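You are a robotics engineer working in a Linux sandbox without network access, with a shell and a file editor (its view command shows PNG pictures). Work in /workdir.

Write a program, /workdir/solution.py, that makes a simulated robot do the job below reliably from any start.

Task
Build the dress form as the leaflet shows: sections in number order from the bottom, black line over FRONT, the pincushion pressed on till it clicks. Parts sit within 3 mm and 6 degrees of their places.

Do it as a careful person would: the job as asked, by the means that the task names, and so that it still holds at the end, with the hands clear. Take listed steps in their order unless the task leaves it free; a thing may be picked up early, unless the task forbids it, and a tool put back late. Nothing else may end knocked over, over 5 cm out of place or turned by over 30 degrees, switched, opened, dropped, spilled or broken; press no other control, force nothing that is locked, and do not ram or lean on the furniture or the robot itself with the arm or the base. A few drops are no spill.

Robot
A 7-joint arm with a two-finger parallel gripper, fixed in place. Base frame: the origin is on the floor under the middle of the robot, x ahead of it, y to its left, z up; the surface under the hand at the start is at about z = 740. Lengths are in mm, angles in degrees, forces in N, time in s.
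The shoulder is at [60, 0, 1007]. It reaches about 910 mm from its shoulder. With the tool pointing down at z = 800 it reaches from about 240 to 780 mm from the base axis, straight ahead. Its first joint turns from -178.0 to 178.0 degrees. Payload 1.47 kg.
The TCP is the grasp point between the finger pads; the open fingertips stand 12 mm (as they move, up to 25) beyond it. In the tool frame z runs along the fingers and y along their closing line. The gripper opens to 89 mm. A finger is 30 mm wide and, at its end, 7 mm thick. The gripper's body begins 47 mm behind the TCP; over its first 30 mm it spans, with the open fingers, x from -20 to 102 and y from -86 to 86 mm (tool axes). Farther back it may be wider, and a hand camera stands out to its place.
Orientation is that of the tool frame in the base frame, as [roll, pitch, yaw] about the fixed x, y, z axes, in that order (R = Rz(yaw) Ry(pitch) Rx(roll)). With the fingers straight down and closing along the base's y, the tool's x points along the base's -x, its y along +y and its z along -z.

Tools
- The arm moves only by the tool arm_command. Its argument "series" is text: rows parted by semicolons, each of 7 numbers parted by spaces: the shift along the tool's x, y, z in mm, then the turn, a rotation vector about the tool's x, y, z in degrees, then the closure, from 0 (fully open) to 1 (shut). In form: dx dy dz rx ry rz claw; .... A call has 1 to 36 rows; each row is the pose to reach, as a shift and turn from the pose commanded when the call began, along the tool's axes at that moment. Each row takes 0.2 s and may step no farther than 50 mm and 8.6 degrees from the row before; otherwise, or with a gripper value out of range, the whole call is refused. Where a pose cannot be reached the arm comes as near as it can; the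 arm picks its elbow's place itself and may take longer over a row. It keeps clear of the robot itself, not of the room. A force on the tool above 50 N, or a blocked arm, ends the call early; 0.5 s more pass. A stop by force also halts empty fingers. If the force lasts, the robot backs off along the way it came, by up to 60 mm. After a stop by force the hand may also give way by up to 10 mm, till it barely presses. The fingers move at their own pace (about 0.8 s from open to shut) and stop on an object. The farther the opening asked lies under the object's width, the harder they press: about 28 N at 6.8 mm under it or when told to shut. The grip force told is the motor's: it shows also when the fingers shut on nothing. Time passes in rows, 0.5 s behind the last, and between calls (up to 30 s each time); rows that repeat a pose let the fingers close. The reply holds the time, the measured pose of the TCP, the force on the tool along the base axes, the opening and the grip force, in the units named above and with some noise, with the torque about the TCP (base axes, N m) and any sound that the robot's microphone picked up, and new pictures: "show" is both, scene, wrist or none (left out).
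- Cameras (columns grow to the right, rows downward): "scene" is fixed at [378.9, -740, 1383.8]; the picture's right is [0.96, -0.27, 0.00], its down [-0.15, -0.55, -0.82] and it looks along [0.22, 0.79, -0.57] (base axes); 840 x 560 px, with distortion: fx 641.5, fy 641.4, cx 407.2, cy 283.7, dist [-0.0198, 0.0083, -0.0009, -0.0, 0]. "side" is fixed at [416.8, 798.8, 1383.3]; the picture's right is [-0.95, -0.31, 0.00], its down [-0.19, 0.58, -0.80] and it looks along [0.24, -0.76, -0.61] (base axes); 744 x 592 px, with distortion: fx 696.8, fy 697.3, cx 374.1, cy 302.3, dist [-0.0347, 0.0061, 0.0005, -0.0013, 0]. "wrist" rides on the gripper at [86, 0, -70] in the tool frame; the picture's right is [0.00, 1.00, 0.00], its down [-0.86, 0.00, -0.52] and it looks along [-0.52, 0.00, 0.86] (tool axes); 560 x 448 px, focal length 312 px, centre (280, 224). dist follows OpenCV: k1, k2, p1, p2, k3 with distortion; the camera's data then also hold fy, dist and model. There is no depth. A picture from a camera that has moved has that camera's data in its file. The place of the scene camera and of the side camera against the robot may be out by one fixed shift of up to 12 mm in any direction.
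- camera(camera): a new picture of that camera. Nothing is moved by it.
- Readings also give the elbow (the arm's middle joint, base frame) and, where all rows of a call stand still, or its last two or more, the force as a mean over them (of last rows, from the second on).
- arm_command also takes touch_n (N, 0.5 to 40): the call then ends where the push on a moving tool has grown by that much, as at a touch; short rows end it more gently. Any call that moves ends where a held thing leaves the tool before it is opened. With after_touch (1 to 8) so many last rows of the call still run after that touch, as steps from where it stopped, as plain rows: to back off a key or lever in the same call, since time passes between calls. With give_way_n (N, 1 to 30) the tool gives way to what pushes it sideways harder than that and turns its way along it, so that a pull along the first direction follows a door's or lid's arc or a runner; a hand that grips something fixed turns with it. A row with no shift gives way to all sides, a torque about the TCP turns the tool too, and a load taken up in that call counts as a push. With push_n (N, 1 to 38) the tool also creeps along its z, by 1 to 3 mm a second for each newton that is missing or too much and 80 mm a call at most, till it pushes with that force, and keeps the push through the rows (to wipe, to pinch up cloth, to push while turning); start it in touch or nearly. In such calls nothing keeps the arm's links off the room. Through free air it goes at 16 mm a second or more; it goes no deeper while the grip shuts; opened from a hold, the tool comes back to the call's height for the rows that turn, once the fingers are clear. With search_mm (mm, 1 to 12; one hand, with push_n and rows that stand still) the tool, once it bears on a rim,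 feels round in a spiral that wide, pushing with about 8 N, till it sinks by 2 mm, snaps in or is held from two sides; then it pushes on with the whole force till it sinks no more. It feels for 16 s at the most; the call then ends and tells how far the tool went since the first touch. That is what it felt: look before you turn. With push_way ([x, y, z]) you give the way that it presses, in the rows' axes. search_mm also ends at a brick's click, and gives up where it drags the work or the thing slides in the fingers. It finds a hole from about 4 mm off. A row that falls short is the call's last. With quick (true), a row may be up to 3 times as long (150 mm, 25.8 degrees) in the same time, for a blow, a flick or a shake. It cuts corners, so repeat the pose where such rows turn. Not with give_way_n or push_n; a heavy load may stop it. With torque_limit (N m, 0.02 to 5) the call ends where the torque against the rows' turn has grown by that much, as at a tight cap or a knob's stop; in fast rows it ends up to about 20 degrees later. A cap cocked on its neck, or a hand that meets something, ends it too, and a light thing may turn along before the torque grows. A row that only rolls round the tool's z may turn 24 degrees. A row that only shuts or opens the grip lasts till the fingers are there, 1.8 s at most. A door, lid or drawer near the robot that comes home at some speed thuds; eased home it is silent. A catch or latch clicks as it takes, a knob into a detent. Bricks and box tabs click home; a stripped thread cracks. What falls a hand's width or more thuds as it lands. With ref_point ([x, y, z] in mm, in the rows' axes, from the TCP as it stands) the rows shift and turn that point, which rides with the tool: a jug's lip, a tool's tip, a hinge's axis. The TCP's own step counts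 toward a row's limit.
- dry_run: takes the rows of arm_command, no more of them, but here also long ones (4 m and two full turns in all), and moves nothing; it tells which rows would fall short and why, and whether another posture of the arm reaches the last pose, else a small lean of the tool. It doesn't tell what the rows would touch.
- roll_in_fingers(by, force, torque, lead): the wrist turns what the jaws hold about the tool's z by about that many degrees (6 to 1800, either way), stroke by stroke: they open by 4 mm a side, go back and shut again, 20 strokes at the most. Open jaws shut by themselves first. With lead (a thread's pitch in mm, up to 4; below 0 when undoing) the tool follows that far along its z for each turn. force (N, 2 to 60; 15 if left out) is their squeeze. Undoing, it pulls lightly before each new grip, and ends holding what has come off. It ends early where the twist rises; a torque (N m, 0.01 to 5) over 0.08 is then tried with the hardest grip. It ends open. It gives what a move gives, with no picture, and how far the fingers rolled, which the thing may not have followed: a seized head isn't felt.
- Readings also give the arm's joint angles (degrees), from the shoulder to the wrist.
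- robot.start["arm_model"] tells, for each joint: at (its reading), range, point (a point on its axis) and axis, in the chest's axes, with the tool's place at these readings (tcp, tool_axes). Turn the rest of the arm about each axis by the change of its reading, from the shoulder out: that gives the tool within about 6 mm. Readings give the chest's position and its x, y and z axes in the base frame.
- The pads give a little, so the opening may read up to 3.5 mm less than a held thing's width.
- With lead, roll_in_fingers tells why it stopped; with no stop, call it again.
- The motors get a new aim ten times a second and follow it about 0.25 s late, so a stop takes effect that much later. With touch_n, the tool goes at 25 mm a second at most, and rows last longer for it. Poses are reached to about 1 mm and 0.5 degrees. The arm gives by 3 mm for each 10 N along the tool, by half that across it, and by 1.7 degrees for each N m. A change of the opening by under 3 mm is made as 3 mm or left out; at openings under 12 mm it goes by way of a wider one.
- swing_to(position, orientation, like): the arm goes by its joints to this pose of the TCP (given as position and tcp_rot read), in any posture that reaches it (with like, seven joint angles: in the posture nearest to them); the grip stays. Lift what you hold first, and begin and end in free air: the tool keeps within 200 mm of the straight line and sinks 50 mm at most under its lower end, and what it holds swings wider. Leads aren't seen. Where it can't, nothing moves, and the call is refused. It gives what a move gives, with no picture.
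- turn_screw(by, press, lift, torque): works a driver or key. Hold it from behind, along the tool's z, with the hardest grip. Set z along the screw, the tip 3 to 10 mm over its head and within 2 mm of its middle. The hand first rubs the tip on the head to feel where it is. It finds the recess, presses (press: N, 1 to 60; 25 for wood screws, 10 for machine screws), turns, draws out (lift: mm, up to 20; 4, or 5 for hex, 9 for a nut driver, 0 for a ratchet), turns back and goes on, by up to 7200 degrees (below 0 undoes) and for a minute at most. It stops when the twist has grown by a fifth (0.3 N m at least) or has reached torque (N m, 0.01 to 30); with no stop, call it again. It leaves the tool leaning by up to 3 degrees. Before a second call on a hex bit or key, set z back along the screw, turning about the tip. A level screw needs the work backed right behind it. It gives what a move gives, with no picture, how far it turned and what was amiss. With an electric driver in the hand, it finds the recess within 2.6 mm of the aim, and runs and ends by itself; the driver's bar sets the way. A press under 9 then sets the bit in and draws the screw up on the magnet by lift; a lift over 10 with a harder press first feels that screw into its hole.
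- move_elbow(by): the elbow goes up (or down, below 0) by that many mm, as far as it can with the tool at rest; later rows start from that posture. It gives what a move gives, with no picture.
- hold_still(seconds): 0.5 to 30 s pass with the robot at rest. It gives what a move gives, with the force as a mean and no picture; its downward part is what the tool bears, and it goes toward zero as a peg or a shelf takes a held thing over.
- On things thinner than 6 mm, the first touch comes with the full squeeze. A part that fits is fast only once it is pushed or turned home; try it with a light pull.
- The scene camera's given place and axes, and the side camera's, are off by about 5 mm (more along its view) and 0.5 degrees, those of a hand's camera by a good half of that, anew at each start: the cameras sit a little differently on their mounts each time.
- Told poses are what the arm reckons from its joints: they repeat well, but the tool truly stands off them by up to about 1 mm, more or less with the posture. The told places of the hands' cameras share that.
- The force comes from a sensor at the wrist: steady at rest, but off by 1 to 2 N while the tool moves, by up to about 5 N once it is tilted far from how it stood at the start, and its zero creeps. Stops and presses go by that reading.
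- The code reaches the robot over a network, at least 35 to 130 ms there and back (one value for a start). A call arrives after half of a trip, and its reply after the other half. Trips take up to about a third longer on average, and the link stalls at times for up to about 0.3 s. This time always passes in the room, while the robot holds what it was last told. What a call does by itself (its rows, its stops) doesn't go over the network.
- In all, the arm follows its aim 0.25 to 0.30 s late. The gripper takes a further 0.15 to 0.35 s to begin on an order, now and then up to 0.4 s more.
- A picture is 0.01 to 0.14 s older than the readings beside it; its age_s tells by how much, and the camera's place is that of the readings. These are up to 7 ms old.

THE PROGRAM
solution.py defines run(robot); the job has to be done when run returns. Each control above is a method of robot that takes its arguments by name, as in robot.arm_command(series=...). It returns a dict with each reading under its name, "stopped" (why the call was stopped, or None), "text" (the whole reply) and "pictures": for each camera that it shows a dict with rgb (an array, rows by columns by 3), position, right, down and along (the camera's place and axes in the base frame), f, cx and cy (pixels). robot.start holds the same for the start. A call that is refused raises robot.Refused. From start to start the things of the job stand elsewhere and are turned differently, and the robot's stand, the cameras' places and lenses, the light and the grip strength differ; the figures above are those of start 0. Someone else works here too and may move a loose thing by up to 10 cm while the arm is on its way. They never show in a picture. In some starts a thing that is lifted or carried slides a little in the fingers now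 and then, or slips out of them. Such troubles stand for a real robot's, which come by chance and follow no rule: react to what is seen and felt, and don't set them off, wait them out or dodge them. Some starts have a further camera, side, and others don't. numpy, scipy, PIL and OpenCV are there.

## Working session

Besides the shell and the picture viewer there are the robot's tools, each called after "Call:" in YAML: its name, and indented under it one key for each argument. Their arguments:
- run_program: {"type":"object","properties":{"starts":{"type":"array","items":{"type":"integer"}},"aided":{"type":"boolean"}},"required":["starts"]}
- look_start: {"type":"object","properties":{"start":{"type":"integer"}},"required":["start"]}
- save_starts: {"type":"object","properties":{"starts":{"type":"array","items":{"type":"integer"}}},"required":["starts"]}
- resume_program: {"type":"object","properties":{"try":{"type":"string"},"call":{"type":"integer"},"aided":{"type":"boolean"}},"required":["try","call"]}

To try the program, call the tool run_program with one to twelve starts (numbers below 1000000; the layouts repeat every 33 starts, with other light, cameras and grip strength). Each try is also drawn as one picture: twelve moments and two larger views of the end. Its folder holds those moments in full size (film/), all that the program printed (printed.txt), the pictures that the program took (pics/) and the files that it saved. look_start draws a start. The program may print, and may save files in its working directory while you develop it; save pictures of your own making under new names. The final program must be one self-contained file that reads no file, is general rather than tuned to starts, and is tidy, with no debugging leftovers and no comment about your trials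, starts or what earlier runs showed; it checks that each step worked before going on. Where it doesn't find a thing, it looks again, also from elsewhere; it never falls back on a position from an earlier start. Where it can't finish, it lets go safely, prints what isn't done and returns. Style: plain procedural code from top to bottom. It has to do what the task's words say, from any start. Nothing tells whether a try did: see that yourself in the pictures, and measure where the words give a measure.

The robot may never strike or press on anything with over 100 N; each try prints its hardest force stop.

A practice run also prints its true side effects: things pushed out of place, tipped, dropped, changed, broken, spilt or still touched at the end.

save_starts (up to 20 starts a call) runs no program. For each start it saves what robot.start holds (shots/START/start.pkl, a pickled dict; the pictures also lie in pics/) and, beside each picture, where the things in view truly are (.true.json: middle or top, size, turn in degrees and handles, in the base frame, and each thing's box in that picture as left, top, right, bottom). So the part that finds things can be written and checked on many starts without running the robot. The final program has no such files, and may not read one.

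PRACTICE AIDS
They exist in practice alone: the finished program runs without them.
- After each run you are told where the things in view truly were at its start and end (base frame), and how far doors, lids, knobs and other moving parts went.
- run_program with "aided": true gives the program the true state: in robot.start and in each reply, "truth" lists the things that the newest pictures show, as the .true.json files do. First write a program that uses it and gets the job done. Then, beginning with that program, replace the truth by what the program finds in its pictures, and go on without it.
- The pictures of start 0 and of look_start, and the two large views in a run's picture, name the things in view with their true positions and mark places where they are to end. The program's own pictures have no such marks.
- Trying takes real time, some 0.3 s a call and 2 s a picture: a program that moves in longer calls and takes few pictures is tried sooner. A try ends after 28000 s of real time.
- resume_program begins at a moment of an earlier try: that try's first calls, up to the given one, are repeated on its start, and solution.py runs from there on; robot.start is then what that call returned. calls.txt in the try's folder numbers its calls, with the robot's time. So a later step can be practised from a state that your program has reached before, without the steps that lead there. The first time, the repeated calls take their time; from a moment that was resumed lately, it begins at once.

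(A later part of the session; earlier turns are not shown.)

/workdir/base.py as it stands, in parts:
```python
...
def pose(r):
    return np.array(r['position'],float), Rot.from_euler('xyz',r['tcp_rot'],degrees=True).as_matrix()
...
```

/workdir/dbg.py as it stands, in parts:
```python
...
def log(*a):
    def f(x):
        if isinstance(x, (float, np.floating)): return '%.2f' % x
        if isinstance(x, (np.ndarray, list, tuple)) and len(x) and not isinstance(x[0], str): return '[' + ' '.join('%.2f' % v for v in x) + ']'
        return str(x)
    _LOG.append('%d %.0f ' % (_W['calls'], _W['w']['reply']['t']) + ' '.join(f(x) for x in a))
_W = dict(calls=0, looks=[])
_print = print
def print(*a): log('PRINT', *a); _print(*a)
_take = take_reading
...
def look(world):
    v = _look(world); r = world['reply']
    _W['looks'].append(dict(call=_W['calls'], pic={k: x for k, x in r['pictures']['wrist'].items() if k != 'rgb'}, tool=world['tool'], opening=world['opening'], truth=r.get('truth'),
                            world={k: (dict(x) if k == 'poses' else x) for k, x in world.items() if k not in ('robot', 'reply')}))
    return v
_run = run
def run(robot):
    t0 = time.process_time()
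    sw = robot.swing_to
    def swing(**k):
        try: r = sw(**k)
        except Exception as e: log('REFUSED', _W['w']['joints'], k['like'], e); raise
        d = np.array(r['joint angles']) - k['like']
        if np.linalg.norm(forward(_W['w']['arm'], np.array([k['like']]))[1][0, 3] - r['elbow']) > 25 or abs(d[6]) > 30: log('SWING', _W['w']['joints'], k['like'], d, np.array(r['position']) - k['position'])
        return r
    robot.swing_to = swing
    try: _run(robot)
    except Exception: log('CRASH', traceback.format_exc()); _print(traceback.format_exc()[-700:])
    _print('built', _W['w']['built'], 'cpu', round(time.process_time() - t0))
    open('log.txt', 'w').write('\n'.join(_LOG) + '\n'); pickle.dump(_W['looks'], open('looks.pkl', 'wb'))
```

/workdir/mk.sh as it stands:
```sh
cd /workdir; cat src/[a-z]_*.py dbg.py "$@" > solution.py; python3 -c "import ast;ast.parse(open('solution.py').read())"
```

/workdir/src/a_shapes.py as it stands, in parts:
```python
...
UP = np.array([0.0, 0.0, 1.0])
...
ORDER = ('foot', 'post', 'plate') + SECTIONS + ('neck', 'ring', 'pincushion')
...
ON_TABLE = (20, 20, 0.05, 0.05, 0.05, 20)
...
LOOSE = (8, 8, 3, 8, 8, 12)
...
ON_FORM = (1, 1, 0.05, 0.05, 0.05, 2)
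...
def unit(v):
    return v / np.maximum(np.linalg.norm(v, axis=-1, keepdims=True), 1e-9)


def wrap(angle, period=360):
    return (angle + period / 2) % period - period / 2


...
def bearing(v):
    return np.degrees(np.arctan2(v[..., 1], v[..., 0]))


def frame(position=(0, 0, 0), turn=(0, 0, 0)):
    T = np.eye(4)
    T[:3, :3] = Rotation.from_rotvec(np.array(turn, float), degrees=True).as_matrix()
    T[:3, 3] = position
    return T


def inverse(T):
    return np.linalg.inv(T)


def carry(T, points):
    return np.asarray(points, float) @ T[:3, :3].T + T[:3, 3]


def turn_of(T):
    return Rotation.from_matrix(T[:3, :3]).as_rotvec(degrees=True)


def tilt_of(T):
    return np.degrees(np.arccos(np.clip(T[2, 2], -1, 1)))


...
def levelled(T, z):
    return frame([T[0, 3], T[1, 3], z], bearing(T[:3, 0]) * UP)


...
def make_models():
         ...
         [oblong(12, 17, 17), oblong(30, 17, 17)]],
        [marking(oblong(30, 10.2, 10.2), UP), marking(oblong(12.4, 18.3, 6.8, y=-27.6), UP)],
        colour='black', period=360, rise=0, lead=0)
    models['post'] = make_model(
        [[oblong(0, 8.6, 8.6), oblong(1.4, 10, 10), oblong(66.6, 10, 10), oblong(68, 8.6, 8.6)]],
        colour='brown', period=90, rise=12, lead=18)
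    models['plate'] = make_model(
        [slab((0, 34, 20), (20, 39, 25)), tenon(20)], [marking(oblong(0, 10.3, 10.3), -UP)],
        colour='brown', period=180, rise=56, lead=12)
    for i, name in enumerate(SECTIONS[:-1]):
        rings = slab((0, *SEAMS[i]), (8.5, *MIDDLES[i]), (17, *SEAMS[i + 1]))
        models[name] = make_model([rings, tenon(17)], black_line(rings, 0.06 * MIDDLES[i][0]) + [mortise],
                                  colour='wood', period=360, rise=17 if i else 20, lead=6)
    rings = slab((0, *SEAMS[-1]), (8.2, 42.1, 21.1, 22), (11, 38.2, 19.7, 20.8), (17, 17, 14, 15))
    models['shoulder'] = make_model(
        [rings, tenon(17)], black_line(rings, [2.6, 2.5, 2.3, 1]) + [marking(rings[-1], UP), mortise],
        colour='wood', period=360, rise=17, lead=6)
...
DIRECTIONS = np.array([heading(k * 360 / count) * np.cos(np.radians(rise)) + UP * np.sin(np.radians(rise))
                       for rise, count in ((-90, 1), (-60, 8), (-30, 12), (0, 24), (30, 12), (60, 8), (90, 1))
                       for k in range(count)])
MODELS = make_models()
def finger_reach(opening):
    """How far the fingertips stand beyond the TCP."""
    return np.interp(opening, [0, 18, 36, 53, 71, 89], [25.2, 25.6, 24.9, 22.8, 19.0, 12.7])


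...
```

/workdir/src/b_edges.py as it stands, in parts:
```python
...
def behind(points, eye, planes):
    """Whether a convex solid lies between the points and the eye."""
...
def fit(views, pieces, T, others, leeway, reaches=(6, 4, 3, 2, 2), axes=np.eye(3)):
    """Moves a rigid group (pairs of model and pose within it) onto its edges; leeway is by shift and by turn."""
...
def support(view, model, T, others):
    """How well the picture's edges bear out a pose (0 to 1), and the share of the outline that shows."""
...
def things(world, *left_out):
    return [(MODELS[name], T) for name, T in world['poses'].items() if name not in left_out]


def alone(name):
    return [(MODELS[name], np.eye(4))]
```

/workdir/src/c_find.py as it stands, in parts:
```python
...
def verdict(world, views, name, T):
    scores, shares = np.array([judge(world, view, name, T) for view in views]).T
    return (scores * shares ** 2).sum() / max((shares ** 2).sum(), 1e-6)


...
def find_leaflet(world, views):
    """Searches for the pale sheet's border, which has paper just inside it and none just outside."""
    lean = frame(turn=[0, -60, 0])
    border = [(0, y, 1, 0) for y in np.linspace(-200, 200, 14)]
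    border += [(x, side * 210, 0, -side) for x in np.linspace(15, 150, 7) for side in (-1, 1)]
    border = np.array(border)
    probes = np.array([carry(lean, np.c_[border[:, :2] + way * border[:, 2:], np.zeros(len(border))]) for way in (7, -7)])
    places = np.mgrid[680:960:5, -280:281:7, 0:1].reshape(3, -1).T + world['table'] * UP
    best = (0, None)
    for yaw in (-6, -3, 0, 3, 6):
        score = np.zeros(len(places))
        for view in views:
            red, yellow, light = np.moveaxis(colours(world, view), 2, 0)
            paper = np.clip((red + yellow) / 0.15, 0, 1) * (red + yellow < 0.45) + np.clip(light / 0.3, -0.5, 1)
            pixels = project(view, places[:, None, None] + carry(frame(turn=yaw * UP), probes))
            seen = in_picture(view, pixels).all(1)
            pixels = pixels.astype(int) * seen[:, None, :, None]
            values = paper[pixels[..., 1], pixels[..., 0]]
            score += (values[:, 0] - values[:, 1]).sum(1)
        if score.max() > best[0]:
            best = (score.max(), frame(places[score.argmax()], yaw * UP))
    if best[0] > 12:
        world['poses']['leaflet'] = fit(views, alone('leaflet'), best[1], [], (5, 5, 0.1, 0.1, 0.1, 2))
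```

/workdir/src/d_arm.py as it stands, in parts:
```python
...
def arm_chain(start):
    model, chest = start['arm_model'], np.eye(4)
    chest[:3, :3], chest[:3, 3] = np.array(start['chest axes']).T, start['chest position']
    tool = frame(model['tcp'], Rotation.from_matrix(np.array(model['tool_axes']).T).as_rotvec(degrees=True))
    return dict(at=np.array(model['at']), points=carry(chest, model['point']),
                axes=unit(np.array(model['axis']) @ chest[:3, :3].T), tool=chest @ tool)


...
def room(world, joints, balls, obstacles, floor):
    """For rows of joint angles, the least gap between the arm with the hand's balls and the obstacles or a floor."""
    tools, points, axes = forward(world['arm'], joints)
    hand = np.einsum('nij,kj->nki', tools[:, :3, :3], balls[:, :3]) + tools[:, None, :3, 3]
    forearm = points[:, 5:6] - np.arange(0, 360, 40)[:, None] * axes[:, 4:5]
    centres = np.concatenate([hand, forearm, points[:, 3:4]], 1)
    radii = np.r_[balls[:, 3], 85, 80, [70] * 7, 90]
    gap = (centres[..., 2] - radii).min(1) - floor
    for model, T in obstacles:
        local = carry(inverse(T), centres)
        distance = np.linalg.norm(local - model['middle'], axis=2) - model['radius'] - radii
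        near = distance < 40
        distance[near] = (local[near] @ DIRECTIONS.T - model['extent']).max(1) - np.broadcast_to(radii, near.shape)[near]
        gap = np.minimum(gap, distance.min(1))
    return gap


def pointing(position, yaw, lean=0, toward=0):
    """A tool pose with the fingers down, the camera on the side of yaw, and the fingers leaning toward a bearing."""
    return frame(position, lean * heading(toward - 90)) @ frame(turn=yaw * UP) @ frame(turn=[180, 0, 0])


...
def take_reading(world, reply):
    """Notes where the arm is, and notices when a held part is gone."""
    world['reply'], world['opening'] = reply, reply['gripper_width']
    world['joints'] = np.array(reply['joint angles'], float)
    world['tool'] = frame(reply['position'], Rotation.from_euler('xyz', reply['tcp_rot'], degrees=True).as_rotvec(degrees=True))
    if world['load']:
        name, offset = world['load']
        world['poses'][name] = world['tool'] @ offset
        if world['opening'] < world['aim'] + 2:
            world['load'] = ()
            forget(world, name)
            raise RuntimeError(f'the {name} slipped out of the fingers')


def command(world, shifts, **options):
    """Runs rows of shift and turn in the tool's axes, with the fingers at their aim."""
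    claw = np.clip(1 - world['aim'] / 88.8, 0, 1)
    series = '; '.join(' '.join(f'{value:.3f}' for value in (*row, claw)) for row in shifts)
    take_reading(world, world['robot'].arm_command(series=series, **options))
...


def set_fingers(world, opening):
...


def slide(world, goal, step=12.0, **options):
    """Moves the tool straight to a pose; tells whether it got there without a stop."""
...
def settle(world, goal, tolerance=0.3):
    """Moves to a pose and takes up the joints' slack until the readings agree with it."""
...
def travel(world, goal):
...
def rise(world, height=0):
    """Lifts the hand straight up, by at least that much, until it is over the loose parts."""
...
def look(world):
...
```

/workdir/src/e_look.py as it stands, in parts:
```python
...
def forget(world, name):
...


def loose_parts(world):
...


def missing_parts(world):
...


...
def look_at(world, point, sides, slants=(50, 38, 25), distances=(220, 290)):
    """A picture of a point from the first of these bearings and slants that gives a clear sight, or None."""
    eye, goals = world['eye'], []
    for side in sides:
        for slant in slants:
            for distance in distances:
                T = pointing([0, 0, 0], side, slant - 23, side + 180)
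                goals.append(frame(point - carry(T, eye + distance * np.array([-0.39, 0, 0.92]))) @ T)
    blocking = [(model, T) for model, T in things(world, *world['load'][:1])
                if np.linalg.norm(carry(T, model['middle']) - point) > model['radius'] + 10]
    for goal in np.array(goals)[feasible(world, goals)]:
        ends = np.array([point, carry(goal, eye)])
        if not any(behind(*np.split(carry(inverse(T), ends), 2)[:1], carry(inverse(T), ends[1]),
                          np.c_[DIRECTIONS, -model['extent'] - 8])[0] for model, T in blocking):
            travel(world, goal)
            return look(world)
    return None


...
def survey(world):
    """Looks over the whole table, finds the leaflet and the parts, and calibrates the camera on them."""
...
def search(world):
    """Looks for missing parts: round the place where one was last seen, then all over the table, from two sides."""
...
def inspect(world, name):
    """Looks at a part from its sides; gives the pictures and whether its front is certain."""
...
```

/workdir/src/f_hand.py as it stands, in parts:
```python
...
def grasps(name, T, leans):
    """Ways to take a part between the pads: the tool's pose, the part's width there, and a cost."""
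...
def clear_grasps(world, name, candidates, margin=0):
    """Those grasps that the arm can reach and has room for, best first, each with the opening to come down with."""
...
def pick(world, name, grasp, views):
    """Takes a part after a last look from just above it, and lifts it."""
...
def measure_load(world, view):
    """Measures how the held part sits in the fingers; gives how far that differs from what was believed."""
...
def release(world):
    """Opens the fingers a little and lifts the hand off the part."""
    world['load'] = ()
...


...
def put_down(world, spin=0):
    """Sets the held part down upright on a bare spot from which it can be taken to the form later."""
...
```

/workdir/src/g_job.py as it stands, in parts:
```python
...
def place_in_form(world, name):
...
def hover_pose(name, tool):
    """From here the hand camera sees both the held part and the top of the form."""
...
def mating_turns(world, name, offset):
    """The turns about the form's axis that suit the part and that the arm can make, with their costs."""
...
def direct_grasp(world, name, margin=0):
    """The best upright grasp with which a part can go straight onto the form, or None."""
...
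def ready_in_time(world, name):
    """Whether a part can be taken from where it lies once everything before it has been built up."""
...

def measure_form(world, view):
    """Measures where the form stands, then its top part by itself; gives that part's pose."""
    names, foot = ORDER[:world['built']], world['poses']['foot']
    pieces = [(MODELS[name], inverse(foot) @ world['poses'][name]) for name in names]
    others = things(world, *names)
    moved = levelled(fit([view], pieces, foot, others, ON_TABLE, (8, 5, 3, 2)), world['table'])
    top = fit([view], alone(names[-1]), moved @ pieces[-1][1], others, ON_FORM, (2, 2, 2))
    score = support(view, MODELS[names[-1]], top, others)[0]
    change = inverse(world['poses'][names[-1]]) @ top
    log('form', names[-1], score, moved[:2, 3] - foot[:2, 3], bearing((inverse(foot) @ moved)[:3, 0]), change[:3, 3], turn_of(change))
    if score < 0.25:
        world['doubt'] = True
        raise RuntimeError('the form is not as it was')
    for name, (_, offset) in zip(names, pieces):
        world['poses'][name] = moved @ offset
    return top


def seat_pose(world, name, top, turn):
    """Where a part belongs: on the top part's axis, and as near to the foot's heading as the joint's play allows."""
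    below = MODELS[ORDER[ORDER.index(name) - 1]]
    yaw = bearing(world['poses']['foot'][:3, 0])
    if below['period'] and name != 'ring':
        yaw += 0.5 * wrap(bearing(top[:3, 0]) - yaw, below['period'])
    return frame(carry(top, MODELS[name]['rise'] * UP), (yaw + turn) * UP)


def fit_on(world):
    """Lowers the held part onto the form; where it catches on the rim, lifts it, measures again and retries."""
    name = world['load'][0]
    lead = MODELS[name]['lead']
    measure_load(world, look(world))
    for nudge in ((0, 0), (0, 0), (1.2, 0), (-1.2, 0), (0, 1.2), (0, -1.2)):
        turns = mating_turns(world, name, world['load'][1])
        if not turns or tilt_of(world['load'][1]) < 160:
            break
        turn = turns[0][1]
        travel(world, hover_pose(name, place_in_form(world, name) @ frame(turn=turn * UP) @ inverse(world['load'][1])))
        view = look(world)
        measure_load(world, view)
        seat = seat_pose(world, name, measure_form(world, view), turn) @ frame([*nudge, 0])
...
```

View /workdir/v/tops.png

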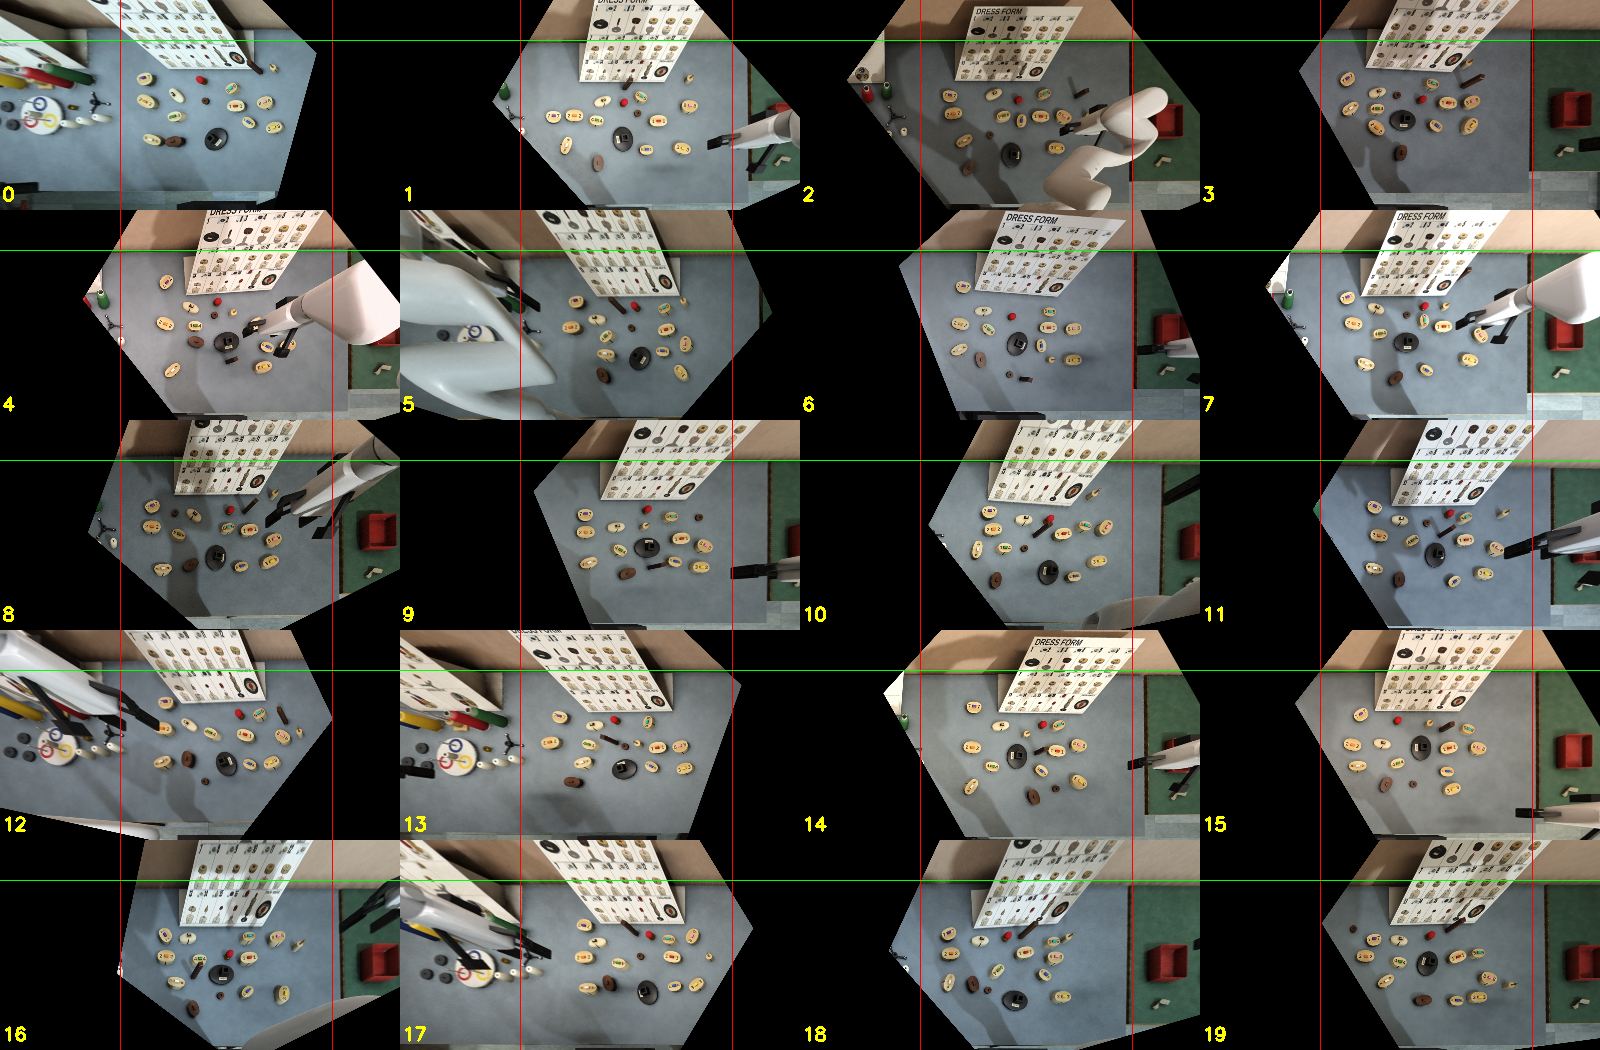

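```bash
cd /workdir; python3 - <<'E'
import re
def sub(f,a,b,n=1):
    s=open(f).read(); assert s.count(a)>=1,(f,a); open(f,'w').write(s.replace(a,b) if n==0 else s.replace(a,b,n))
sub('src/a_shapes.py',"rise=56, lead=12","rise=54, lead=14")
sub('src/d_arm.py',"""    gap = (centres[..., 2] - radii).min(1) - floor
""","""    gap = (centres[..., 2] - radii).min(1) - floor
    bounds = np.minimum(world['wall'] - hand[..., 0], 640 - np.abs(hand[..., 1] + 40))
    gap = np.minimum(gap, (bounds - balls[:, 3]).min(1))
""")
sub('src/d_arm.py',"""    if world['load']:
        name, offset = world['load']
        world['poses'][name] = world['tool'] @ offset
""","""    world['clicked'] |= any(sound in reply.get('text', '').partition('heard:')[2] for sound in ('snap', 'click'))
    if world['load']:
        name, offset = world['load']
        world['poses'][name] = world['tool'] @ offset
""")
sub('src/d_arm.py',"""            world['load'] = ()
            forget(world, name)
""","""            world['load'], world['doubt'] = (), world['built'] > 1
            forget(world, name)
""")
sub('src/c_find.py',"""(5, 5, 0.1, 0.1, 0.1, 2))""","""(5, 5, 0.1, 0.1, 0.1, 2))
        world['wall'] = world['poses']['leaflet'][0, 3] + 160""")
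sub('src/e_look.py',"""        ends = np.array([point, carry(goal, eye)])
        if not any(behind(*np.split(carry(inverse(T), ends), 2)[:1], carry(inverse(T), ends[1]),
                          np.c_[DIRECTIONS, -model['extent'] - 8])[0] for model, T in blocking):
""","""        if not any(behind(carry(inverse(T), [point]), carry(inverse(T) @ goal, eye),
                          np.c_[DIRECTIONS, -model['extent'] - 8])[0] for model, T in blocking):
""")
s=open('src/g_job.py').read()
a=s.index("def measure_form"); 
new='''def measure_form(world, view):
    """Measures where the form stands, then its top part by itself; gives that part's pose."""
    names, foot = ORDER[:world['built']], world['poses']['foot']
    pieces = [(MODELS[name], inverse(foot) @ world['poses'][name]) for name in names]
    others = things(world, *names)
    moved = levelled(fit([view], pieces, foot, others, ON_TABLE, (8, 5, 3, 2)), world['table'])
    top = fit([view], alone(names[-1]), moved @ pieces[-1][1], others, ON_FORM, (2, 2, 2))
    score, change = support(view, MODELS[names[-1]], top, others)[0], inverse(foot) @ moved
    log('form', names[-1], score, change[:2, 3], turn_of(change)[2], (inverse(foot) @ top)[:2, 3], turn_of(inverse(foot) @ top)[2])
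    if score < 0.3:
        world['doubt'] = True
        raise RuntimeError('the form is not as it was')
    if len(names) < 4 or np.linalg.norm(change[:3, 3]) > 3 or np.linalg.norm(turn_of(change)) > 4:
        for name, (_, offset) in zip(names, pieces):
            world['poses'][name] = moved @ offset
    return top


def seat_pose(world, name, top, turn):
    """Where a part goes: on the top part, and as near to the foot's axis and heading as the joint's play allows."""
    period = MODELS[ORDER[ORDER.index(name) - 1]]['period']
    ideal = place_in_form(world, name)
    off = carry(inverse(ideal) @ top, MODELS[name]['rise'] * UP) * [1, 1, 0]
    twist = wrap(bearing((inverse(ideal) @ top)[:3, 0]), period) if period else 0
    return ideal @ frame(off - np.clip(off / 3, -0.35, 0.35), (turn + twist - np.clip(twist, -1.2, 1.2)) * UP)


def fit_on(world):
    """Lowers the held part onto the form; where it catches on the rim, lifts it, measures again and retries."""
    name = world['load'][0]
    lead = MODELS[name]['lead']
    measure_load(world, look(world))
    for nudge in ((0, 0), (0, 0), (1.2, 0), (-1.2, 0), (0, 1.2), (0, -1.2)):
        turns = mating_turns(world, name, world['load'][1])
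        if not turns or tilt_of(world['load'][1]) < 160:
            break
        turn = turns[0][1]
        travel(world, hover_pose(name, place_in_form(world, name) @ frame(turn=turn * UP) @ inverse(world['load'][1])))
        view = look(world)
        measure_load(world, view)
        seat = seat_pose(world, name, measure_form(world, view), turn)
        slide(world, frame((lead + 14) * UP) @ seat @ inverse(world['load'][1]))
        offset = world['load'][1]
        if measure_load(world, look(world)) < 1.2:
            world['load'] = (name, offset)
        tool = seat @ frame([*nudge, 0]) @ inverse(world['load'][1])
        settle(world, frame((lead + 3) * UP) @ tool)
        slide(world, frame(-4 * UP) @ tool, 1.2, touch_n=7)
        short = world['tool'][2, 3] - tool[2, 3]
        log('mate', name, short, (inverse(tool) @ world['tool'])[:2, 3], world['reply']['force'])
        if short < (5.5 if name == 'pincushion' else 2.8):
            return seat
        slide(world, frame((lead + 42) * UP) @ tool)
    raise RuntimeError(f'the {name} would not go on')


def check_seated(world, name, seat):
    """Looks whether a part that was let go sits in its place."""
    world['poses'][name] = seat
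    slide(world, frame(-45 * unit(world['tool'][:3, 0] * [1, 1, 0])) @ world['tool'])
    view = look(world)
    others = things(world, name)
    T = fit([view], alone(name), seat, others, LOOSE)
    score, change = support(view, MODELS[name], T, others)[0], inverse(seat) @ T
    log('seated', name, score, change[:3, 3], turn_of(change))
    if score < 0.25:
        forget(world, name)
        world['doubt'] = True
        raise RuntimeError(f'the {name} did not stay on the form')
    if np.linalg.norm(change[:2, 3]) > 2.5 or change[2, 3] > 3.5 or tilt_of(change) > (12 if name == 'ring' else 7):
        world['poses'][name] = T
        raise RuntimeError(f'the {name} is not seated')
    world['poses'][name] = levelled(fit([view], alone(name), seat, others, ON_FORM, (2, 2)), seat[2, 3])
    world['built'] += 1


def check_form(world):
    """Looks at the form from its sides, and counts as built only what is seen in its place."""
    views = []
    for side in (100, -100):
        T = world['poses'][ORDER[world['built'] - 1]]
        view = look_at(world, T[:3, 3], bearing(T[:3, 3]) + side * np.array([1, 0.7, 1.3, 0.4]), (55, 42), (260, 330))
        views += [view] if view else []
    while views and world['built'] > 1:
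        name = ORDER[world['built'] - 1]
        score = verdict(world, views, name, fit(views, alone(name), world['poses'][name], things(world, name), ON_FORM))
        log('check', name, score)
        if score > 0.25:
            break
        print(f'The {name} has come off the form.')
        forget(world, name)
        world['built'] -= 1
    world['doubt'] = False


def press_home(world):
    """Presses on the pincushion with the shut fingertips, a little harder each time, until it clicks."""
    top = carry(world['poses']['pincushion'], UP * MODELS['pincushion']['corners'][:, 2].max())
    set_fingers(world, 0)
    tool = pointing(top + finger_reach(0) * UP, bearing(world['tool'][:3, 0]))
    travel(world, frame(40 * UP) @ tool)
    settle(world, frame(8 * UP) @ tool)
    rest = world['reply']['force'][2]
    slide(world, frame(-3 * UP) @ tool, 1.2, touch_n=3)
    for _ in range(40):
        clicked = world['clicked']
        way = inverse(world['tool']) @ tool
        command(world, [(*np.clip(way[:2, 3] / 2, -0.5, 0.5), 1.5, 0, 0, 0)] * 2)
        log('press', (inverse(tool) @ world['tool'])[:3, 3], turn_of(inverse(tool) @ world['tool']), world['reply']['force'])
        if clicked or world['reply']['force'][2] - rest > 46 or world['tool'][2, 3] < tool[2, 3] - 6:
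            break
    while world['reply']['force'][2] - rest > 4:
        way = inverse(world['tool']) @ tool
        command(world, [(*np.clip(way[:2, 3] / 2, -0.5, 0.5), -3, 0, 0, 0)] * 2)
        log('unpress', (inverse(tool) @ world['tool'])[:3, 3], world['reply']['force'])
    rise(world, 50)
    if not world['clicked']:
        world['doubt'] = True
        raise RuntimeError('the pincushion has not clicked')
    world['done'] = True


def move_aside(world, name, spin=0):
    """Takes a part in any way that has room and sets it down where it is easy to get at."""
    views, _ = inspect(world, name)
    found = clear_grasps(world, name, grasps(name, world['poses'][name], range(-40, 41, 8)))
    if not found:
        raise RuntimeError(f'the {name} cannot be taken where it lies')
    pick(world, name, found[0], views)
    put_down(world, spin)


def next_step(world):
    if not world['calibrated']:
        return survey(world)
    if world['load']:
        return put_down(world)
    if world['doubt']:
        return check_form(world)
    if world['built'] == len(ORDER):
        return press_home(world)
    if missing_parts(world):
        search(world)
    for name in loose_parts(world):
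        if not ready_in_time(world, name):
            log('aside', name)
            return move_aside(world, name)
    name = ORDER[world['built']]
    if name not in world['poses']:
        raise RuntimeError(f'the {name} is not to be found')
    views, sure = inspect(world, name)
    grasp = direct_grasp(world, name)
    if not (sure and grasp):
        return move_aside(world, name, 180)
    pick(world, name, grasp, views)
    world['clicked'] = False
    seat = fit_on(world)
    release(world)
    check_seated(world, name, seat)


def run(robot):
    world = dict(robot=robot, arm=arm_chain(robot.start), poses={}, built=0, load=(), aim=88.8, table=740.0,
                 wall=920.0, mount=np.eye(4), calibrated=False, doubt=False, clicked=False, done=False)
    take_reading(world, robot.start)
    world['eye'] = carry(inverse(world['tool']), robot.start['pictures']['wrist']['position'])
    world['last_seen'] = world['tool'][:3, 3]
    troubles = 0
    while not world['done'] and troubles < 6:
        try:
            if troubles:
                rise(world)
            next_step(world)
        except (RuntimeError, robot.Refused) as trouble:
            print('Trouble:', trouble)
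            troubles += 1
'''
open('src/g_job.py','w').write(s[:a]+new)
sub('dbg.py',"""    return v
""","""    for t in r.get('truth') or []:
        c = np.array(t.get('centre', t.get('top')), float); n = t['name']; o = _W.setdefault('true', {}).get(n)
        if o is not None and np.linalg.norm(c - o) > 2.5 and not (world['load'] and world['load'][0] in n): log('TRUEMOVE', n, o, c, t.get('size'))
        _W['true'][n] = c
        if world['load'] and world['load'][0] in n: _W['true'].pop(n)
    return v
""")
sub('dbg.py',"""    _print('built',""","""    _print('built',""")
sub('dbg.py',"def print(*a): log('PRINT', *a); _print(*a)","def print(*a): log('PRINT', *a, _W['w']['tool'][:3, 3]); _print(*a)")
E
python3 -c "
import json;d=json.load(open('/workdir/shots/0/pics/000_scene.true.json'));print(d if not isinstance(d,list) else d[:2])" | cut -c1-600; sh mk.sh; grep -n "" runs/012_start13/calls.txt | sed -n '650,660p' | cut -c1-120
```

```text
{'time_s': 0.0, 'things': [{'name': 'iron form foot', 'centre': [491.0, 11.0, 755.0], 'size': [124.0, 99.0, 30.0], 'yaw': -41.0, 'tilt': 0, 'foot_top_z': [740.0, 770.0], 'box': [319, 317, 396, 363]}, {'name': 'form post', 'centre': [824.0, -211.0, 774.0], 'size': [20.0, 20.0, 68.0], 'yaw': 6.0, 'tilt': 0, 'foot_top_z': [740.0, 808.0], 'box': [614, 357, 644, 405]}, {'name': 'form plate', 'centre': [477.0, 201.0, 753.0], 'size': [78.0, 50.0, 26.0], 'yaw': 103.0, 'tilt': 0, 'foot_top_z': [740.0, 766.0], 'box': [310, 256, 343, 287]}, {'name': 'seat section', 'centre': [651.0, -100.0, 751.0], 'size
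650:650 959.1 s arm_command
651:651 961.4 s arm_command
652:652 962.2 s arm_command
653:653 963.1 s arm_command
654:654 963.9 s arm_command
655:655 964.8 s arm_command
656:656 965.6 s arm_command
657:657 966.6 s arm_command
658:658 967.5 s arm_command
659:659 970.9 s arm_command
660:660 971.8 s arm_command
```

```bash
cd /workdir; grep -n "def " src/g_job.py; grep -n "TRUEMOVE" dbg.py | cut -c1-80; python3 -c "
import pickle;L=pickle.load(open('runs/012_start13/looks.pkl','rb'));t=L[20]['truth'];print(type(t), str(t)[:500])"
```

```text
5:def place_in_form(world, name):
9:def hover_pose(name, tool):
14:def mating_turns(world, name, offset):
23:def direct_grasp(world, name, margin=0):
34:def ready_in_time(world, name):
41:def measure_form(world, view):
59:def seat_pose(world, name, top, turn):
68:def fit_on(world):
97:def check_seated(world, name, seat):
117:def check_form(world):
136:def press_home(world):
163:def move_aside(world, name, spin=0):
173:def next_step(world):
202:def run(robot):
28:        if o is not None and np.linalg.norm(c - o) > 2.5 and not (world['load
<class 'list'> [{'name': 'iron form foot', 'centre': [497.0, -21.0, 755.0], 'size': [124.0, 99.0, 30.0], 'yaw': 108.0, 'tilt': 0, 'foot_top_z': [740.0, 770.0]}, {'name': 'form post', 'centre': [630.0, 21.0, 774.0], 'size': [20.0, 20.0, 68.0], 'yaw': -103.0, 'tilt': 0, 'foot_top_z': [740.0, 808.0]}, {'name': 'form plate', 'centre': [430.0, 222.0, 753.0], 'size': [78.0, 50.0, 26.0], 'yaw': 87.0, 'tilt': 0, 'foot_top_z': [740.0, 766.0]}, {'name': 'seat section', 'centre': [601.0, -196.0, 751.0], 'size': [84.0, 54
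```

Call:
run_program:
  starts: [0,1,2,3,4,5]
  aided: true

```text
start 0: the program ran to its end; ended at 876 s after 598 calls; force stops 0; side effects: none; picture: runs/013_start0/film.png
truly, at the start (base frame, mm): iron form foot middle [491.0, 11.0, 755.0], turned -41.0 degrees; form post middle [824.0, -211.0, 774.0], turned 6.0 degrees; form plate middle [477.0, 201.0, 753.0], turned 103.0 degrees; seat section middle [651.0, -100.0, 751.0], turned -87.0 degrees; hip section middle [672.0, 334.0, 751.0], turned -116.0 degrees; haunch section middle [548.0, -285.0, 751.0], turned -73.0 degrees; belly section middle [601.0, 197.0, 751.0], turned -75.0 degrees; waist section middle [736.0, -80.0, 751.0], turned 127.0 degrees; midriff section middle [570.0, -162.0, 751.0], turned -122.0 degrees; rib section middle [779.0, 337.0, 751.0], turned -74.0 degrees; bust section middle [667.0, -242.0, 751.0], turned -74.0 degrees; chest section middle [484.0, 309.0, 751.0], turned -109.0 degrees; shoulder section middle [705.0, 199.0, 751.0], turned -137.0 degrees; form neck middle [836.0, -285.0, 759.0], turned -46.0 degrees; neck ring middle [680.0, 61.0, 744.0], turned 144.0 degrees; red pincushion middle [777.0, 69.0, 754.0], turned -37.0 degrees
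truly, at the end (base frame, mm): iron form foot middle [491.0, 11.0, 755.0], turned -41.0 degrees; form post middle [492.0, 12.0, 786.0], turned -41.0 degrees; form plate middle [492.0, 12.0, 819.0], turned 139.0 degrees; seat section middle [493.0, 14.0, 837.0], turned -41.0 degrees; hip section middle [494.0, 14.0, 854.0], turned -41.0 degrees; haunch section middle [494.0, 14.0, 871.0], turned -41.0 degrees; belly section middle [493.0, 13.0, 888.0], turned -41.0 degrees; waist section middle [492.0, 11.0, 905.0], turned -41.0 degrees; midriff section middle [491.0, 10.0, 922.0], turned -41.0 degrees; rib section middle [489.0, 8.0, 939.0], turned -41.0 degrees; bust section middle [489.0, 9.0, 956.0], turned -41.0 degrees; chest section middle [490.0, 10.0, 973.0], turned -41.0 degrees; shoulder section middle [614.0, 107.0, 752.0], turned -95.0 degrees; form neck middle [441.0, -201.0, 759.0], turned -54.0 degrees; neck ring middle [362.0, 200.0, 744.0], turned 168.0 degrees; red pincushion middle [581.0, 300.0, 754.0], turned -15.0 degrees
Trouble: the shoulder slipped out of the fingers
Trouble: the shoulder cannot be taken where it lies
Trouble: the shoulder cannot be taken where it lies
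Trouble: the shoulder cannot be taken where it lies
Trouble: the shoulder cannot be taken where it lies
Trouble: the shoulder cannot be taken where it lies
built 12 cpu 29

start 1: the program ran to its end; ended at 1108 s after 748 calls; force stops 0; side effects: none; picture: runs/013_start1/film.png
truly, at the start (base frame, mm): iron form foot middle [504.0, -5.0, 755.0], turned -171.0 degrees; form post middle [758.0, -17.0, 774.0], turned 82.0 degrees; form plate middle [383.0, 121.0, 753.0], turned 179.0 degrees; seat section middle [588.0, -173.0, 751.0], turned -90.0 degrees; hip section middle [618.0, 236.0, 751.0], turned -92.0 degrees; haunch section middle [454.0, -291.0, 751.0], turned -106.0 degrees; belly section middle [595.0, 127.0, 751.0], turned -99.0 degrees; waist section middle [707.0, -91.0, 751.0], turned -121.0 degrees; midriff section middle [446.0, -114.0, 751.0], turned -90.0 degrees; rib section middle [612.0, 338.0, 751.0], turned -92.0 degrees; bust section middle [657.0, -327.0, 751.0], turned -95.0 degrees; chest section middle [473.0, 278.0, 751.0], turned 161.0 degrees; shoulder section middle [691.0, 94.0, 751.0], turned -71.0 degrees; form neck middle [793.0, -327.0, 759.0], turned -179.0 degrees; neck ring middle [630.0, -79.0, 744.0], turned 154.0 degrees; red pincushion middle [680.0, -9.0, 754.0], turned -171.0 degrees
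truly, at the end (base frame, mm): iron form foot middle [504.0, -5.0, 755.0], turned -171.0 degrees; form post middle [504.0, -5.0, 786.0], turned -171.0 degrees; form plate middle [504.0, -5.0, 819.0], turned -171.0 degrees; seat section middle [504.0, -7.0, 837.0], turned -171.0 degrees; hip section middle [505.0, -8.0, 854.0], turned -171.0 degrees; haunch section middle [505.0, -8.0, 871.0], turned -171.0 degrees; belly section middle [505.0, -7.0, 888.0], turned -170.0 degrees; waist section middle [505.0, -5.0, 905.0], turned -171.0 degrees; midriff section middle [505.0, -4.0, 922.0], turned -171.0 degrees; rib section middle [504.0, -1.0, 939.0], turned -171.0 degrees; bust section middle [504.0, -2.0, 956.0], turned -171.0 degrees; chest section middle [505.0, -3.0, 973.0], turned -171.0 degrees; shoulder section middle [506.0, -6.0, 990.0], turned -170.0 degrees; form neck middle [506.0, -6.0, 1014.0], turned -170.0 degrees; neck ring middle [506.0, -6.0, 1020.0], turned 148.0 degrees; red pincushion middle [506.0, -6.0, 1038.0], turned 115.0 degrees
Trouble: the ring slipped out of the fingers
Trouble: the ring lies otherwise than planned for
built 16 cpu 33

start 2: the program ran to its end; ended at 927 s after 690 calls; force stops 0; side effects: none; picture: runs/013_start2/film.png
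truly, at the start (base frame, mm): iron form foot middle [422.0, 58.0, 755.0], turned -2.0 degrees; form post middle [713.0, -265.0, 774.0], turned -168.0 degrees; form plate middle [358.0, 274.0, 753.0], turned 152.0 degrees; seat section middle [612.0, -80.0, 751.0], turned -93.0 degrees; hip section middle [629.0, 350.0, 751.0], turned -81.0 degrees; haunch section middle [457.0, -157.0, 751.0], turned -96.0 degrees; belly section middle [614.0, 102.0, 751.0], turned 104.0 degrees; waist section middle [722.0, -99.0, 751.0], turned -70.0 degrees; midriff section middle [590.0, 14.0, 751.0], turned -8.0 degrees; rib section middle [713.0, 366.0, 751.0], turned -98.0 degrees; bust section middle [608.0, -192.0, 751.0], turned -119.0 degrees; chest section middle [491.0, 294.0, 751.0], turned -60.0 degrees; shoulder section middle [727.0, 147.0, 751.0], turned 114.0 degrees; form neck middle [612.0, -312.0, 759.0], turned -79.0 degrees; neck ring middle [523.0, 164.0, 744.0], turned -115.0 degrees; red pincushion middle [694.0, 28.0, 754.0], turned -109.0 degrees
truly, at the end (base frame, mm): iron form foot middle [422.0, 58.0, 755.0], turned -2.0 degrees; form post middle [422.0, 58.0, 786.0], turned 178.0 degrees; form plate middle [423.0, 58.0, 819.0], turned 178.0 degrees; seat section middle [422.0, 60.0, 837.0], turned -2.0 degrees; hip section middle [423.0, 60.0, 854.0], turned -2.0 degrees; haunch section middle [423.0, 60.0, 871.0], turned -2.0 degrees; belly section middle [423.0, 59.0, 888.0], turned -2.0 degrees; waist section middle [422.0, 58.0, 905.0], turned -2.0 degrees; midriff section middle [422.0, 56.0, 922.0], turned -2.0 degrees; rib section middle [422.0, 53.0, 939.0], turned -2.0 degrees; bust section middle [422.0, 54.0, 956.0], turned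 -2.0 degrees; chest section middle [422.0, 56.0, 973.0], turned -2.0 degrees; shoulder section middle [422.0, 58.0, 990.0], turned -2.0 degrees; form neck middle [422.0, 59.0, 1014.0], turned -1.0 degrees; neck ring middle [422.0, 58.0, 1020.0], turned -125.0 degrees; red pincushion middle [422.0, 59.0, 1038.0], turned -108.0 degrees
Trouble: the belly slipped out of the fingers
built 16 cpu 29

start 3: the program ran to its end; ended at 211 s after 131 calls; force stops 0; side effects: none; picture: runs/013_start3/film.png
truly, at the start (base frame, mm): iron form foot middle [589.0, 99.0, 755.0], turned -95.0 degrees; form post middle [758.0, -196.0, 774.0], turned -104.0 degrees; form plate middle [428.0, 116.0, 753.0], turned -11.0 degrees; seat section middle [669.0, -107.0, 751.0], turned -95.0 degrees; hip section middle [549.0, 235.0, 751.0], turned -131.0 degrees; haunch section middle [560.0, -217.0, 751.0], turned -34.0 degrees; belly section middle [641.0, 232.0, 751.0], turned -89.0 degrees; waist section middle [761.0, -33.0, 751.0], turned -108.0 degrees; midriff section middle [557.0, -50.0, 751.0], turned -127.0 degrees; rib section middle [781.0, 375.0, 751.0], turned -54.0 degrees; bust section middle [673.0, -223.0, 751.0], turned -72.0 degrees; chest section middle [639.0, 360.0, 751.0], turned -56.0 degrees; shoulder section middle [724.0, 226.0, 751.0], turned -76.0 degrees; form neck middle [859.0, -200.0, 759.0], turned -32.0 degrees; neck ring middle [711.0, 128.0, 744.0], turned -171.0 degrees; red pincushion middle [686.0, 16.0, 754.0], turned -149.0 degrees
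truly, at the end (base frame, mm): iron form foot middle [589.0, 99.0, 755.0], turned -95.0 degrees; form post middle [580.0, -361.0, 774.0], turned -121.0 degrees; form plate middle [428.0, 116.0, 753.0], turned -11.0 degrees; seat section middle [669.0, -107.0, 751.0], turned -95.0 degrees; hip section middle [549.0, 235.0, 751.0], turned -131.0 degrees; haunch section middle [560.0, -217.0, 751.0], turned -34.0 degrees; belly section middle [641.0, 232.0, 751.0], turned -89.0 degrees; waist section middle [761.0, -33.0, 751.0], turned -108.0 degrees; midriff section middle [557.0, -50.0, 751.0], turned -127.0 degrees; rib section middle [501.0, 394.0, 751.0], turned 4.0 degrees; bust section middle [673.0, -223.0, 751.0], turned -72.0 degrees; chest section middle [639.0, 360.0, 751.0], turned -56.0 degrees; shoulder section middle [400.0, 259.0, 751.0], turned -60.0 degrees; form neck middle [859.0, -200.0, 759.0], turned -32.0 degrees; neck ring middle [711.0, 128.0, 744.0], turned -171.0 degrees; red pincushion middle [686.0, 16.0, 754.0], turned -149.0 degrees
Trouble: the neck cannot be taken where it lies
Trouble: the neck cannot be taken where it lies
Trouble: the neck cannot be taken where it lies
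Trouble: the neck cannot be taken where it lies
Trouble: the neck cannot be taken where it lies
Trouble: the neck cannot be taken where it lies
built 1 cpu 18

start 4: the program ran to its end; ended at 86 s after 50 calls; force stops 0; side effects: none; picture: runs/013_start4/film.png
truly, at the start (base frame, mm): iron form foot middle [531.0, -28.0, 755.0], turned -79.0 degrees; form post middle [435.0, -33.0, 774.0], turned 25.0 degrees; form plate middle [531.0, 126.0, 753.0], turned 74.0 degrees; seat section middle [612.0, -163.0, 751.0], turned -54.0 degrees; hip section middle [622.0, 276.0, 751.0], turned -113.0 degrees; haunch section middle [404.0, -200.0, 751.0], turned 102.0 degrees; belly section middle [611.0, 130.0, 751.0], turned -95.0 degrees; waist section middle [628.0, -266.0, 751.0], turned -92.0 degrees; midriff section middle [501.0, -217.0, 751.0], turned -116.0 degrees; rib section middle [826.0, 271.0, 751.0], turned 137.0 degrees; bust section middle [507.0, -319.0, 751.0], turned -72.0 degrees; chest section middle [391.0, 242.0, 751.0], turned -50.0 degrees; shoulder section middle [704.0, 149.0, 751.0], turned -116.0 degrees; form neck middle [671.0, -54.0, 759.0], turned -70.0 degrees; neck ring middle [665.0, 31.0, 744.0], turned 68.0 degrees; red pincushion middle [726.0, 20.0, 754.0], turned 88.0 degrees
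truly, at the end (base frame, mm): iron form foot middle [531.0, -28.0, 755.0], turned -79.0 degrees; form post middle [435.0, -33.0, 774.0], turned 25.0 degrees; form plate middle [531.0, 126.0, 753.0], turned 74.0 degrees; seat section middle [612.0, -163.0, 751.0], turned -54.0 degrees; hip section middle [622.0, 276.0, 751.0], turned -113.0 degrees; haunch section middle [404.0, -200.0, 751.0], turned 102.0 degrees; belly section middle [611.0, 130.0, 751.0], turned -95.0 degrees; waist section middle [628.0, -266.0, 751.0], turned -92.0 degrees; midriff section middle [501.0, -217.0, 751.0], turned -116.0 degrees; rib section middle [826.0, 271.0, 751.0], turned 137.0 degrees; bust section middle [507.0, -319.0, 751.0], turned -72.0 degrees; chest section middle [391.0, 242.0, 751.0], turned -50.0 degrees; shoulder section middle [704.0, 149.0, 751.0], turned -116.0 degrees; form neck middle [671.0, -54.0, 759.0], turned -70.0 degrees; neck ring middle [665.0, 31.0, 744.0], turned 68.0 degrees; red pincushion middle [726.0, 20.0, 754.0], turned 88.0 degrees
Trouble: the rib cannot be taken where it lies
Trouble: the rib cannot be taken where it lies
Trouble: the rib cannot be taken where it lies
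Trouble: the rib cannot be taken where it lies
Trouble: the rib cannot be taken where it lies
Trouble: the rib cannot be taken where it lies
built 1 cpu 12

start 5: the program ran to its end; ended at 986 s after 692 calls; force stops 0; side effects: none; picture: runs/013_start5/film.png
truly, at the start (base frame, mm): iron form foot middle [473.0, -76.0, 755.0], turned -31.0 degrees; form post middle [710.0, 6.0, 774.0], turned 10.0 degrees; form plate middle [382.0, 98.0, 753.0], turned 23.0 degrees; seat section middle [607.0, -219.0, 751.0], turned -75.0 degrees; hip section middle [624.0, 258.0, 751.0], turned -85.0 degrees; haunch section middle [394.0, -289.0, 751.0], turned 38.0 degrees; belly section middle [577.0, 83.0, 751.0], turned -48.0 degrees; waist section middle [713.0, -210.0, 751.0], turned -64.0 degrees; midriff section middle [498.0, -201.0, 751.0], turned -96.0 degrees; rib section middle [749.0, 231.0, 751.0], turned -79.0 degrees; bust section middle [534.0, -316.0, 751.0], turned -8.0 degrees; chest section middle [486.0, 83.0, 751.0], turned -95.0 degrees; shoulder section middle [668.0, 137.0, 751.0], turned -89.0 degrees; form neck middle [744.0, -307.0, 759.0], turned 120.0 degrees; neck ring middle [626.0, -34.0, 744.0], turned -111.0 degrees; red pincushion middle [727.0, -61.0, 754.0], turned 118.0 degrees
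truly, at the end (base frame, mm): iron form foot middle [473.0, -76.0, 755.0], turned -31.0 degrees; form post middle [473.0, -76.0, 786.0], turned -32.0 degrees; form plate middle [473.0, -76.0, 819.0], turned -32.0 degrees; seat section middle [475.0, -74.0, 837.0], turned -32.0 degrees; hip section middle [475.0, -74.0, 854.0], turned -32.0 degrees; haunch section middle [475.0, -74.0, 871.0], turned -31.0 degrees; belly section middle [475.0, -75.0, 888.0], turned -31.0 degrees; waist section middle [474.0, -77.0, 905.0], turned -32.0 degrees; midriff section middle [473.0, -78.0, 922.0], turned -31.0 degrees; rib section middle [471.0, -81.0, 939.0], turned -32.0 degrees; bust section middle [472.0, -80.0, 956.0], turned -32.0 degrees; chest section middle [473.0, -79.0, 973.0], turned -32.0 degrees; shoulder section middle [474.0, -77.0, 990.0], turned -32.0 degrees; form neck middle [474.0, -77.0, 1014.0], turned -32.0 degrees; neck ring middle [474.0, -78.0, 1020.0], turned -138.0 degrees; red pincushion middle [474.0, -78.0, 1038.0], turned 77.0 degrees
built 16 cpu 32
```

```bash
cd /workdir; for s in 0 1 2 3 4 5; do echo "== $s"; grep -E "PRINT|TEXT|TRUEMOVE|SWING|REFUSED|CRASH|check" runs/013_start$s/log.txt | grep -v "TRUEMOVE.*\] \[[0-9.]* [-0-9.]* \(786\|819\|837\|854\|871\|888\|905\|922\|939\|956\|973\|990\|1014\|1020\)" | cut -c1-190 | uniq -f2 | head -14; done; grep -E "press|mate pin|seated pin" runs/013_start5/log.txt | cut -c1-130
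```

```text
== 0
561 806 PRINT Trouble: the shoulder slipped out of the fingers [660.20 89.70 940.30]
566 814 check chest 0.46
574 829 PRINT Trouble: the shoulder cannot be taken where it lies [646.70 105.40 881.10]
580 841 PRINT Trouble: the shoulder cannot be taken where it lies [645.90 105.10 881.60]
586 853 PRINT Trouble: the shoulder cannot be taken where it lies [646.70 105.30 881.10]
592 865 PRINT Trouble: the shoulder cannot be taken where it lies [646.40 105.30 880.60]
598 876 PRINT Trouble: the shoulder cannot be taken where it lies [646.50 105.50 881.00]
== 1
611 924 SWING [-28.20 29.80 -1.20 102.00 0.90 48.10 -10.10] [-5.92 19.01 0.00 90.38 0.18 70.28 74.95] [-20.08 9.99 -1.50 10.52 1.32 -20.58 -79.85] [-53.87 -205.23 -148.82]
612 926 PRINT Trouble: the ring slipped out of the fingers [574.50 -263.70 831.20]
619 938 check neck 0.66
655 986 PRINT Trouble: the ring lies otherwise than planned for [561.10 -280.60 813.00]
== 2
307 426 PRINT Trouble: the belly slipped out of the fingers [613.20 100.60 815.20]
310 430 TRUEMOVE belly section [614.00 102.00 751.00] [605.00 98.00 751.00] [78.00 52.00 23.00]
313 435 check haunch 0.79
== 3
121 201 PRINT Trouble: the neck cannot be taken where it lies [763.90 -262.30 922.50]
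123 203 PRINT Trouble: the neck cannot be taken where it lies [763.60 -261.10 922.80]
125 205 PRINT Trouble: the neck cannot be taken where it lies [762.70 -260.60 922.80]
127 207 PRINT Trouble: the neck cannot be taken where it lies [763.40 -261.30 922.70]
129 209 PRINT Trouble: the neck cannot be taken where it lies [763.40 -261.30 922.80]
131 211 PRINT Trouble: the neck cannot be taken where it lies [763.40 -261.40 922.80]
== 4
40 76 PRINT Trouble: the rib cannot be taken where it lies [748.90 188.40 915.10]
42 78 PRINT Trouble: the rib cannot be taken where it lies [748.00 188.90 915.10]
48 84 PRINT Trouble: the rib cannot be taken where it lies [747.80 189.70 915.00]
50 86 PRINT Trouble: the rib cannot be taken where it lies [749.30 189.60 915.10]
== 5
653 943 mate pincushion -0.09 [0.90 -0.36] [-0.50 0.30 5.70]
657 948 seated pincushion 0.87 [0.64 0.18 0.31] [0.96 -1.20 -0.98]
667 960 press [0.37 0.23 0.25] [0.20 0.40 -0.00] [-0.20 0.30 3.30]
668 961 press [0.52 -0.10 0.45] [0.20 0.50 -0.00] [-0.30 0.30 4.80]
669 962 press [-0.11 -0.53 0.65] [0.00 0.20 -0.00] [-0.10 0.20 6.10]
670 964 press [0.62 0.07 0.75] [0.10 0.30 -0.00] [-0.30 0.60 9.10]
671 964 press [0.42 0.32 0.85] [0.10 0.40 -0.00] [-0.20 0.60 10.20]
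672 966 press [0.58 -0.37 0.95] [0.20 0.50 -0.00] [-0.30 0.20 11.70]
673 966 press [0.06 -0.64 0.85] [0.20 0.70 -0.00] [-0.20 0.40 14.30]
674 968 press [0.59 -0.73 0.85] [0.30 0.80 -0.00] [-0.30 0.40 15.50]
675 968 press [0.46 -0.18 1.25] [0.40 0.90 -0.00] [-0.40 0.70 18.20]
676 970 press [0.59 0.21 1.35] [0.40 1.00 -0.00] [-0.20 0.80 19.60]
677 970 press [0.29 -0.08 1.45] [0.50 1.10 -0.00] [-0.20 0.60 21.20]
678 972 press [0.81 0.19 1.55] [0.60 1.20 -0.01] [-0.10 0.70 24.10]
679 972 press [0.70 -0.56 2.05] [0.60 1.30 -0.01] [-0.20 0.90 25.00]
680 974 press [0.12 0.03 2.35] [0.70 1.40 -0.01] [-0.30 1.10 27.50]
681 974 press [0.07 -0.06 2.35] [0.70 1.40 -0.01] [-0.10 1.00 28.60]
682 976 press [0.36 -0.35 2.85] [0.70 1.50 -0.01] [-0.20 1.00 30.80]
683 976 press [0.57 -0.01 2.85] [0.80 1.60 -0.01] [-0.50 1.30 32.80]
684 978 unpress [-0.47 -0.55 2.75] [-0.30 0.70 28.90]
685 978 unpress [0.07 0.89 2.45] [0.00 0.90 24.80]
686 980 unpress [-0.44 0.26 2.35] [0.00 0.70 20.30]
687 981 unpress [-0.18 0.10 2.15] [0.10 0.40 17.30]
688 982 unpress [-0.74 0.92 1.95] [0.20 0.10 13.20]
689 983 unpress [-0.83 0.39 1.75] [0.20 -0.20 8.90]
690 984 unpress [-1.18 0.02 1.45] [0.20 -0.10 5.00]
691 985 unpress [-1.26 0.07 1.25] [-0.10 -0.10 0.70]
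```

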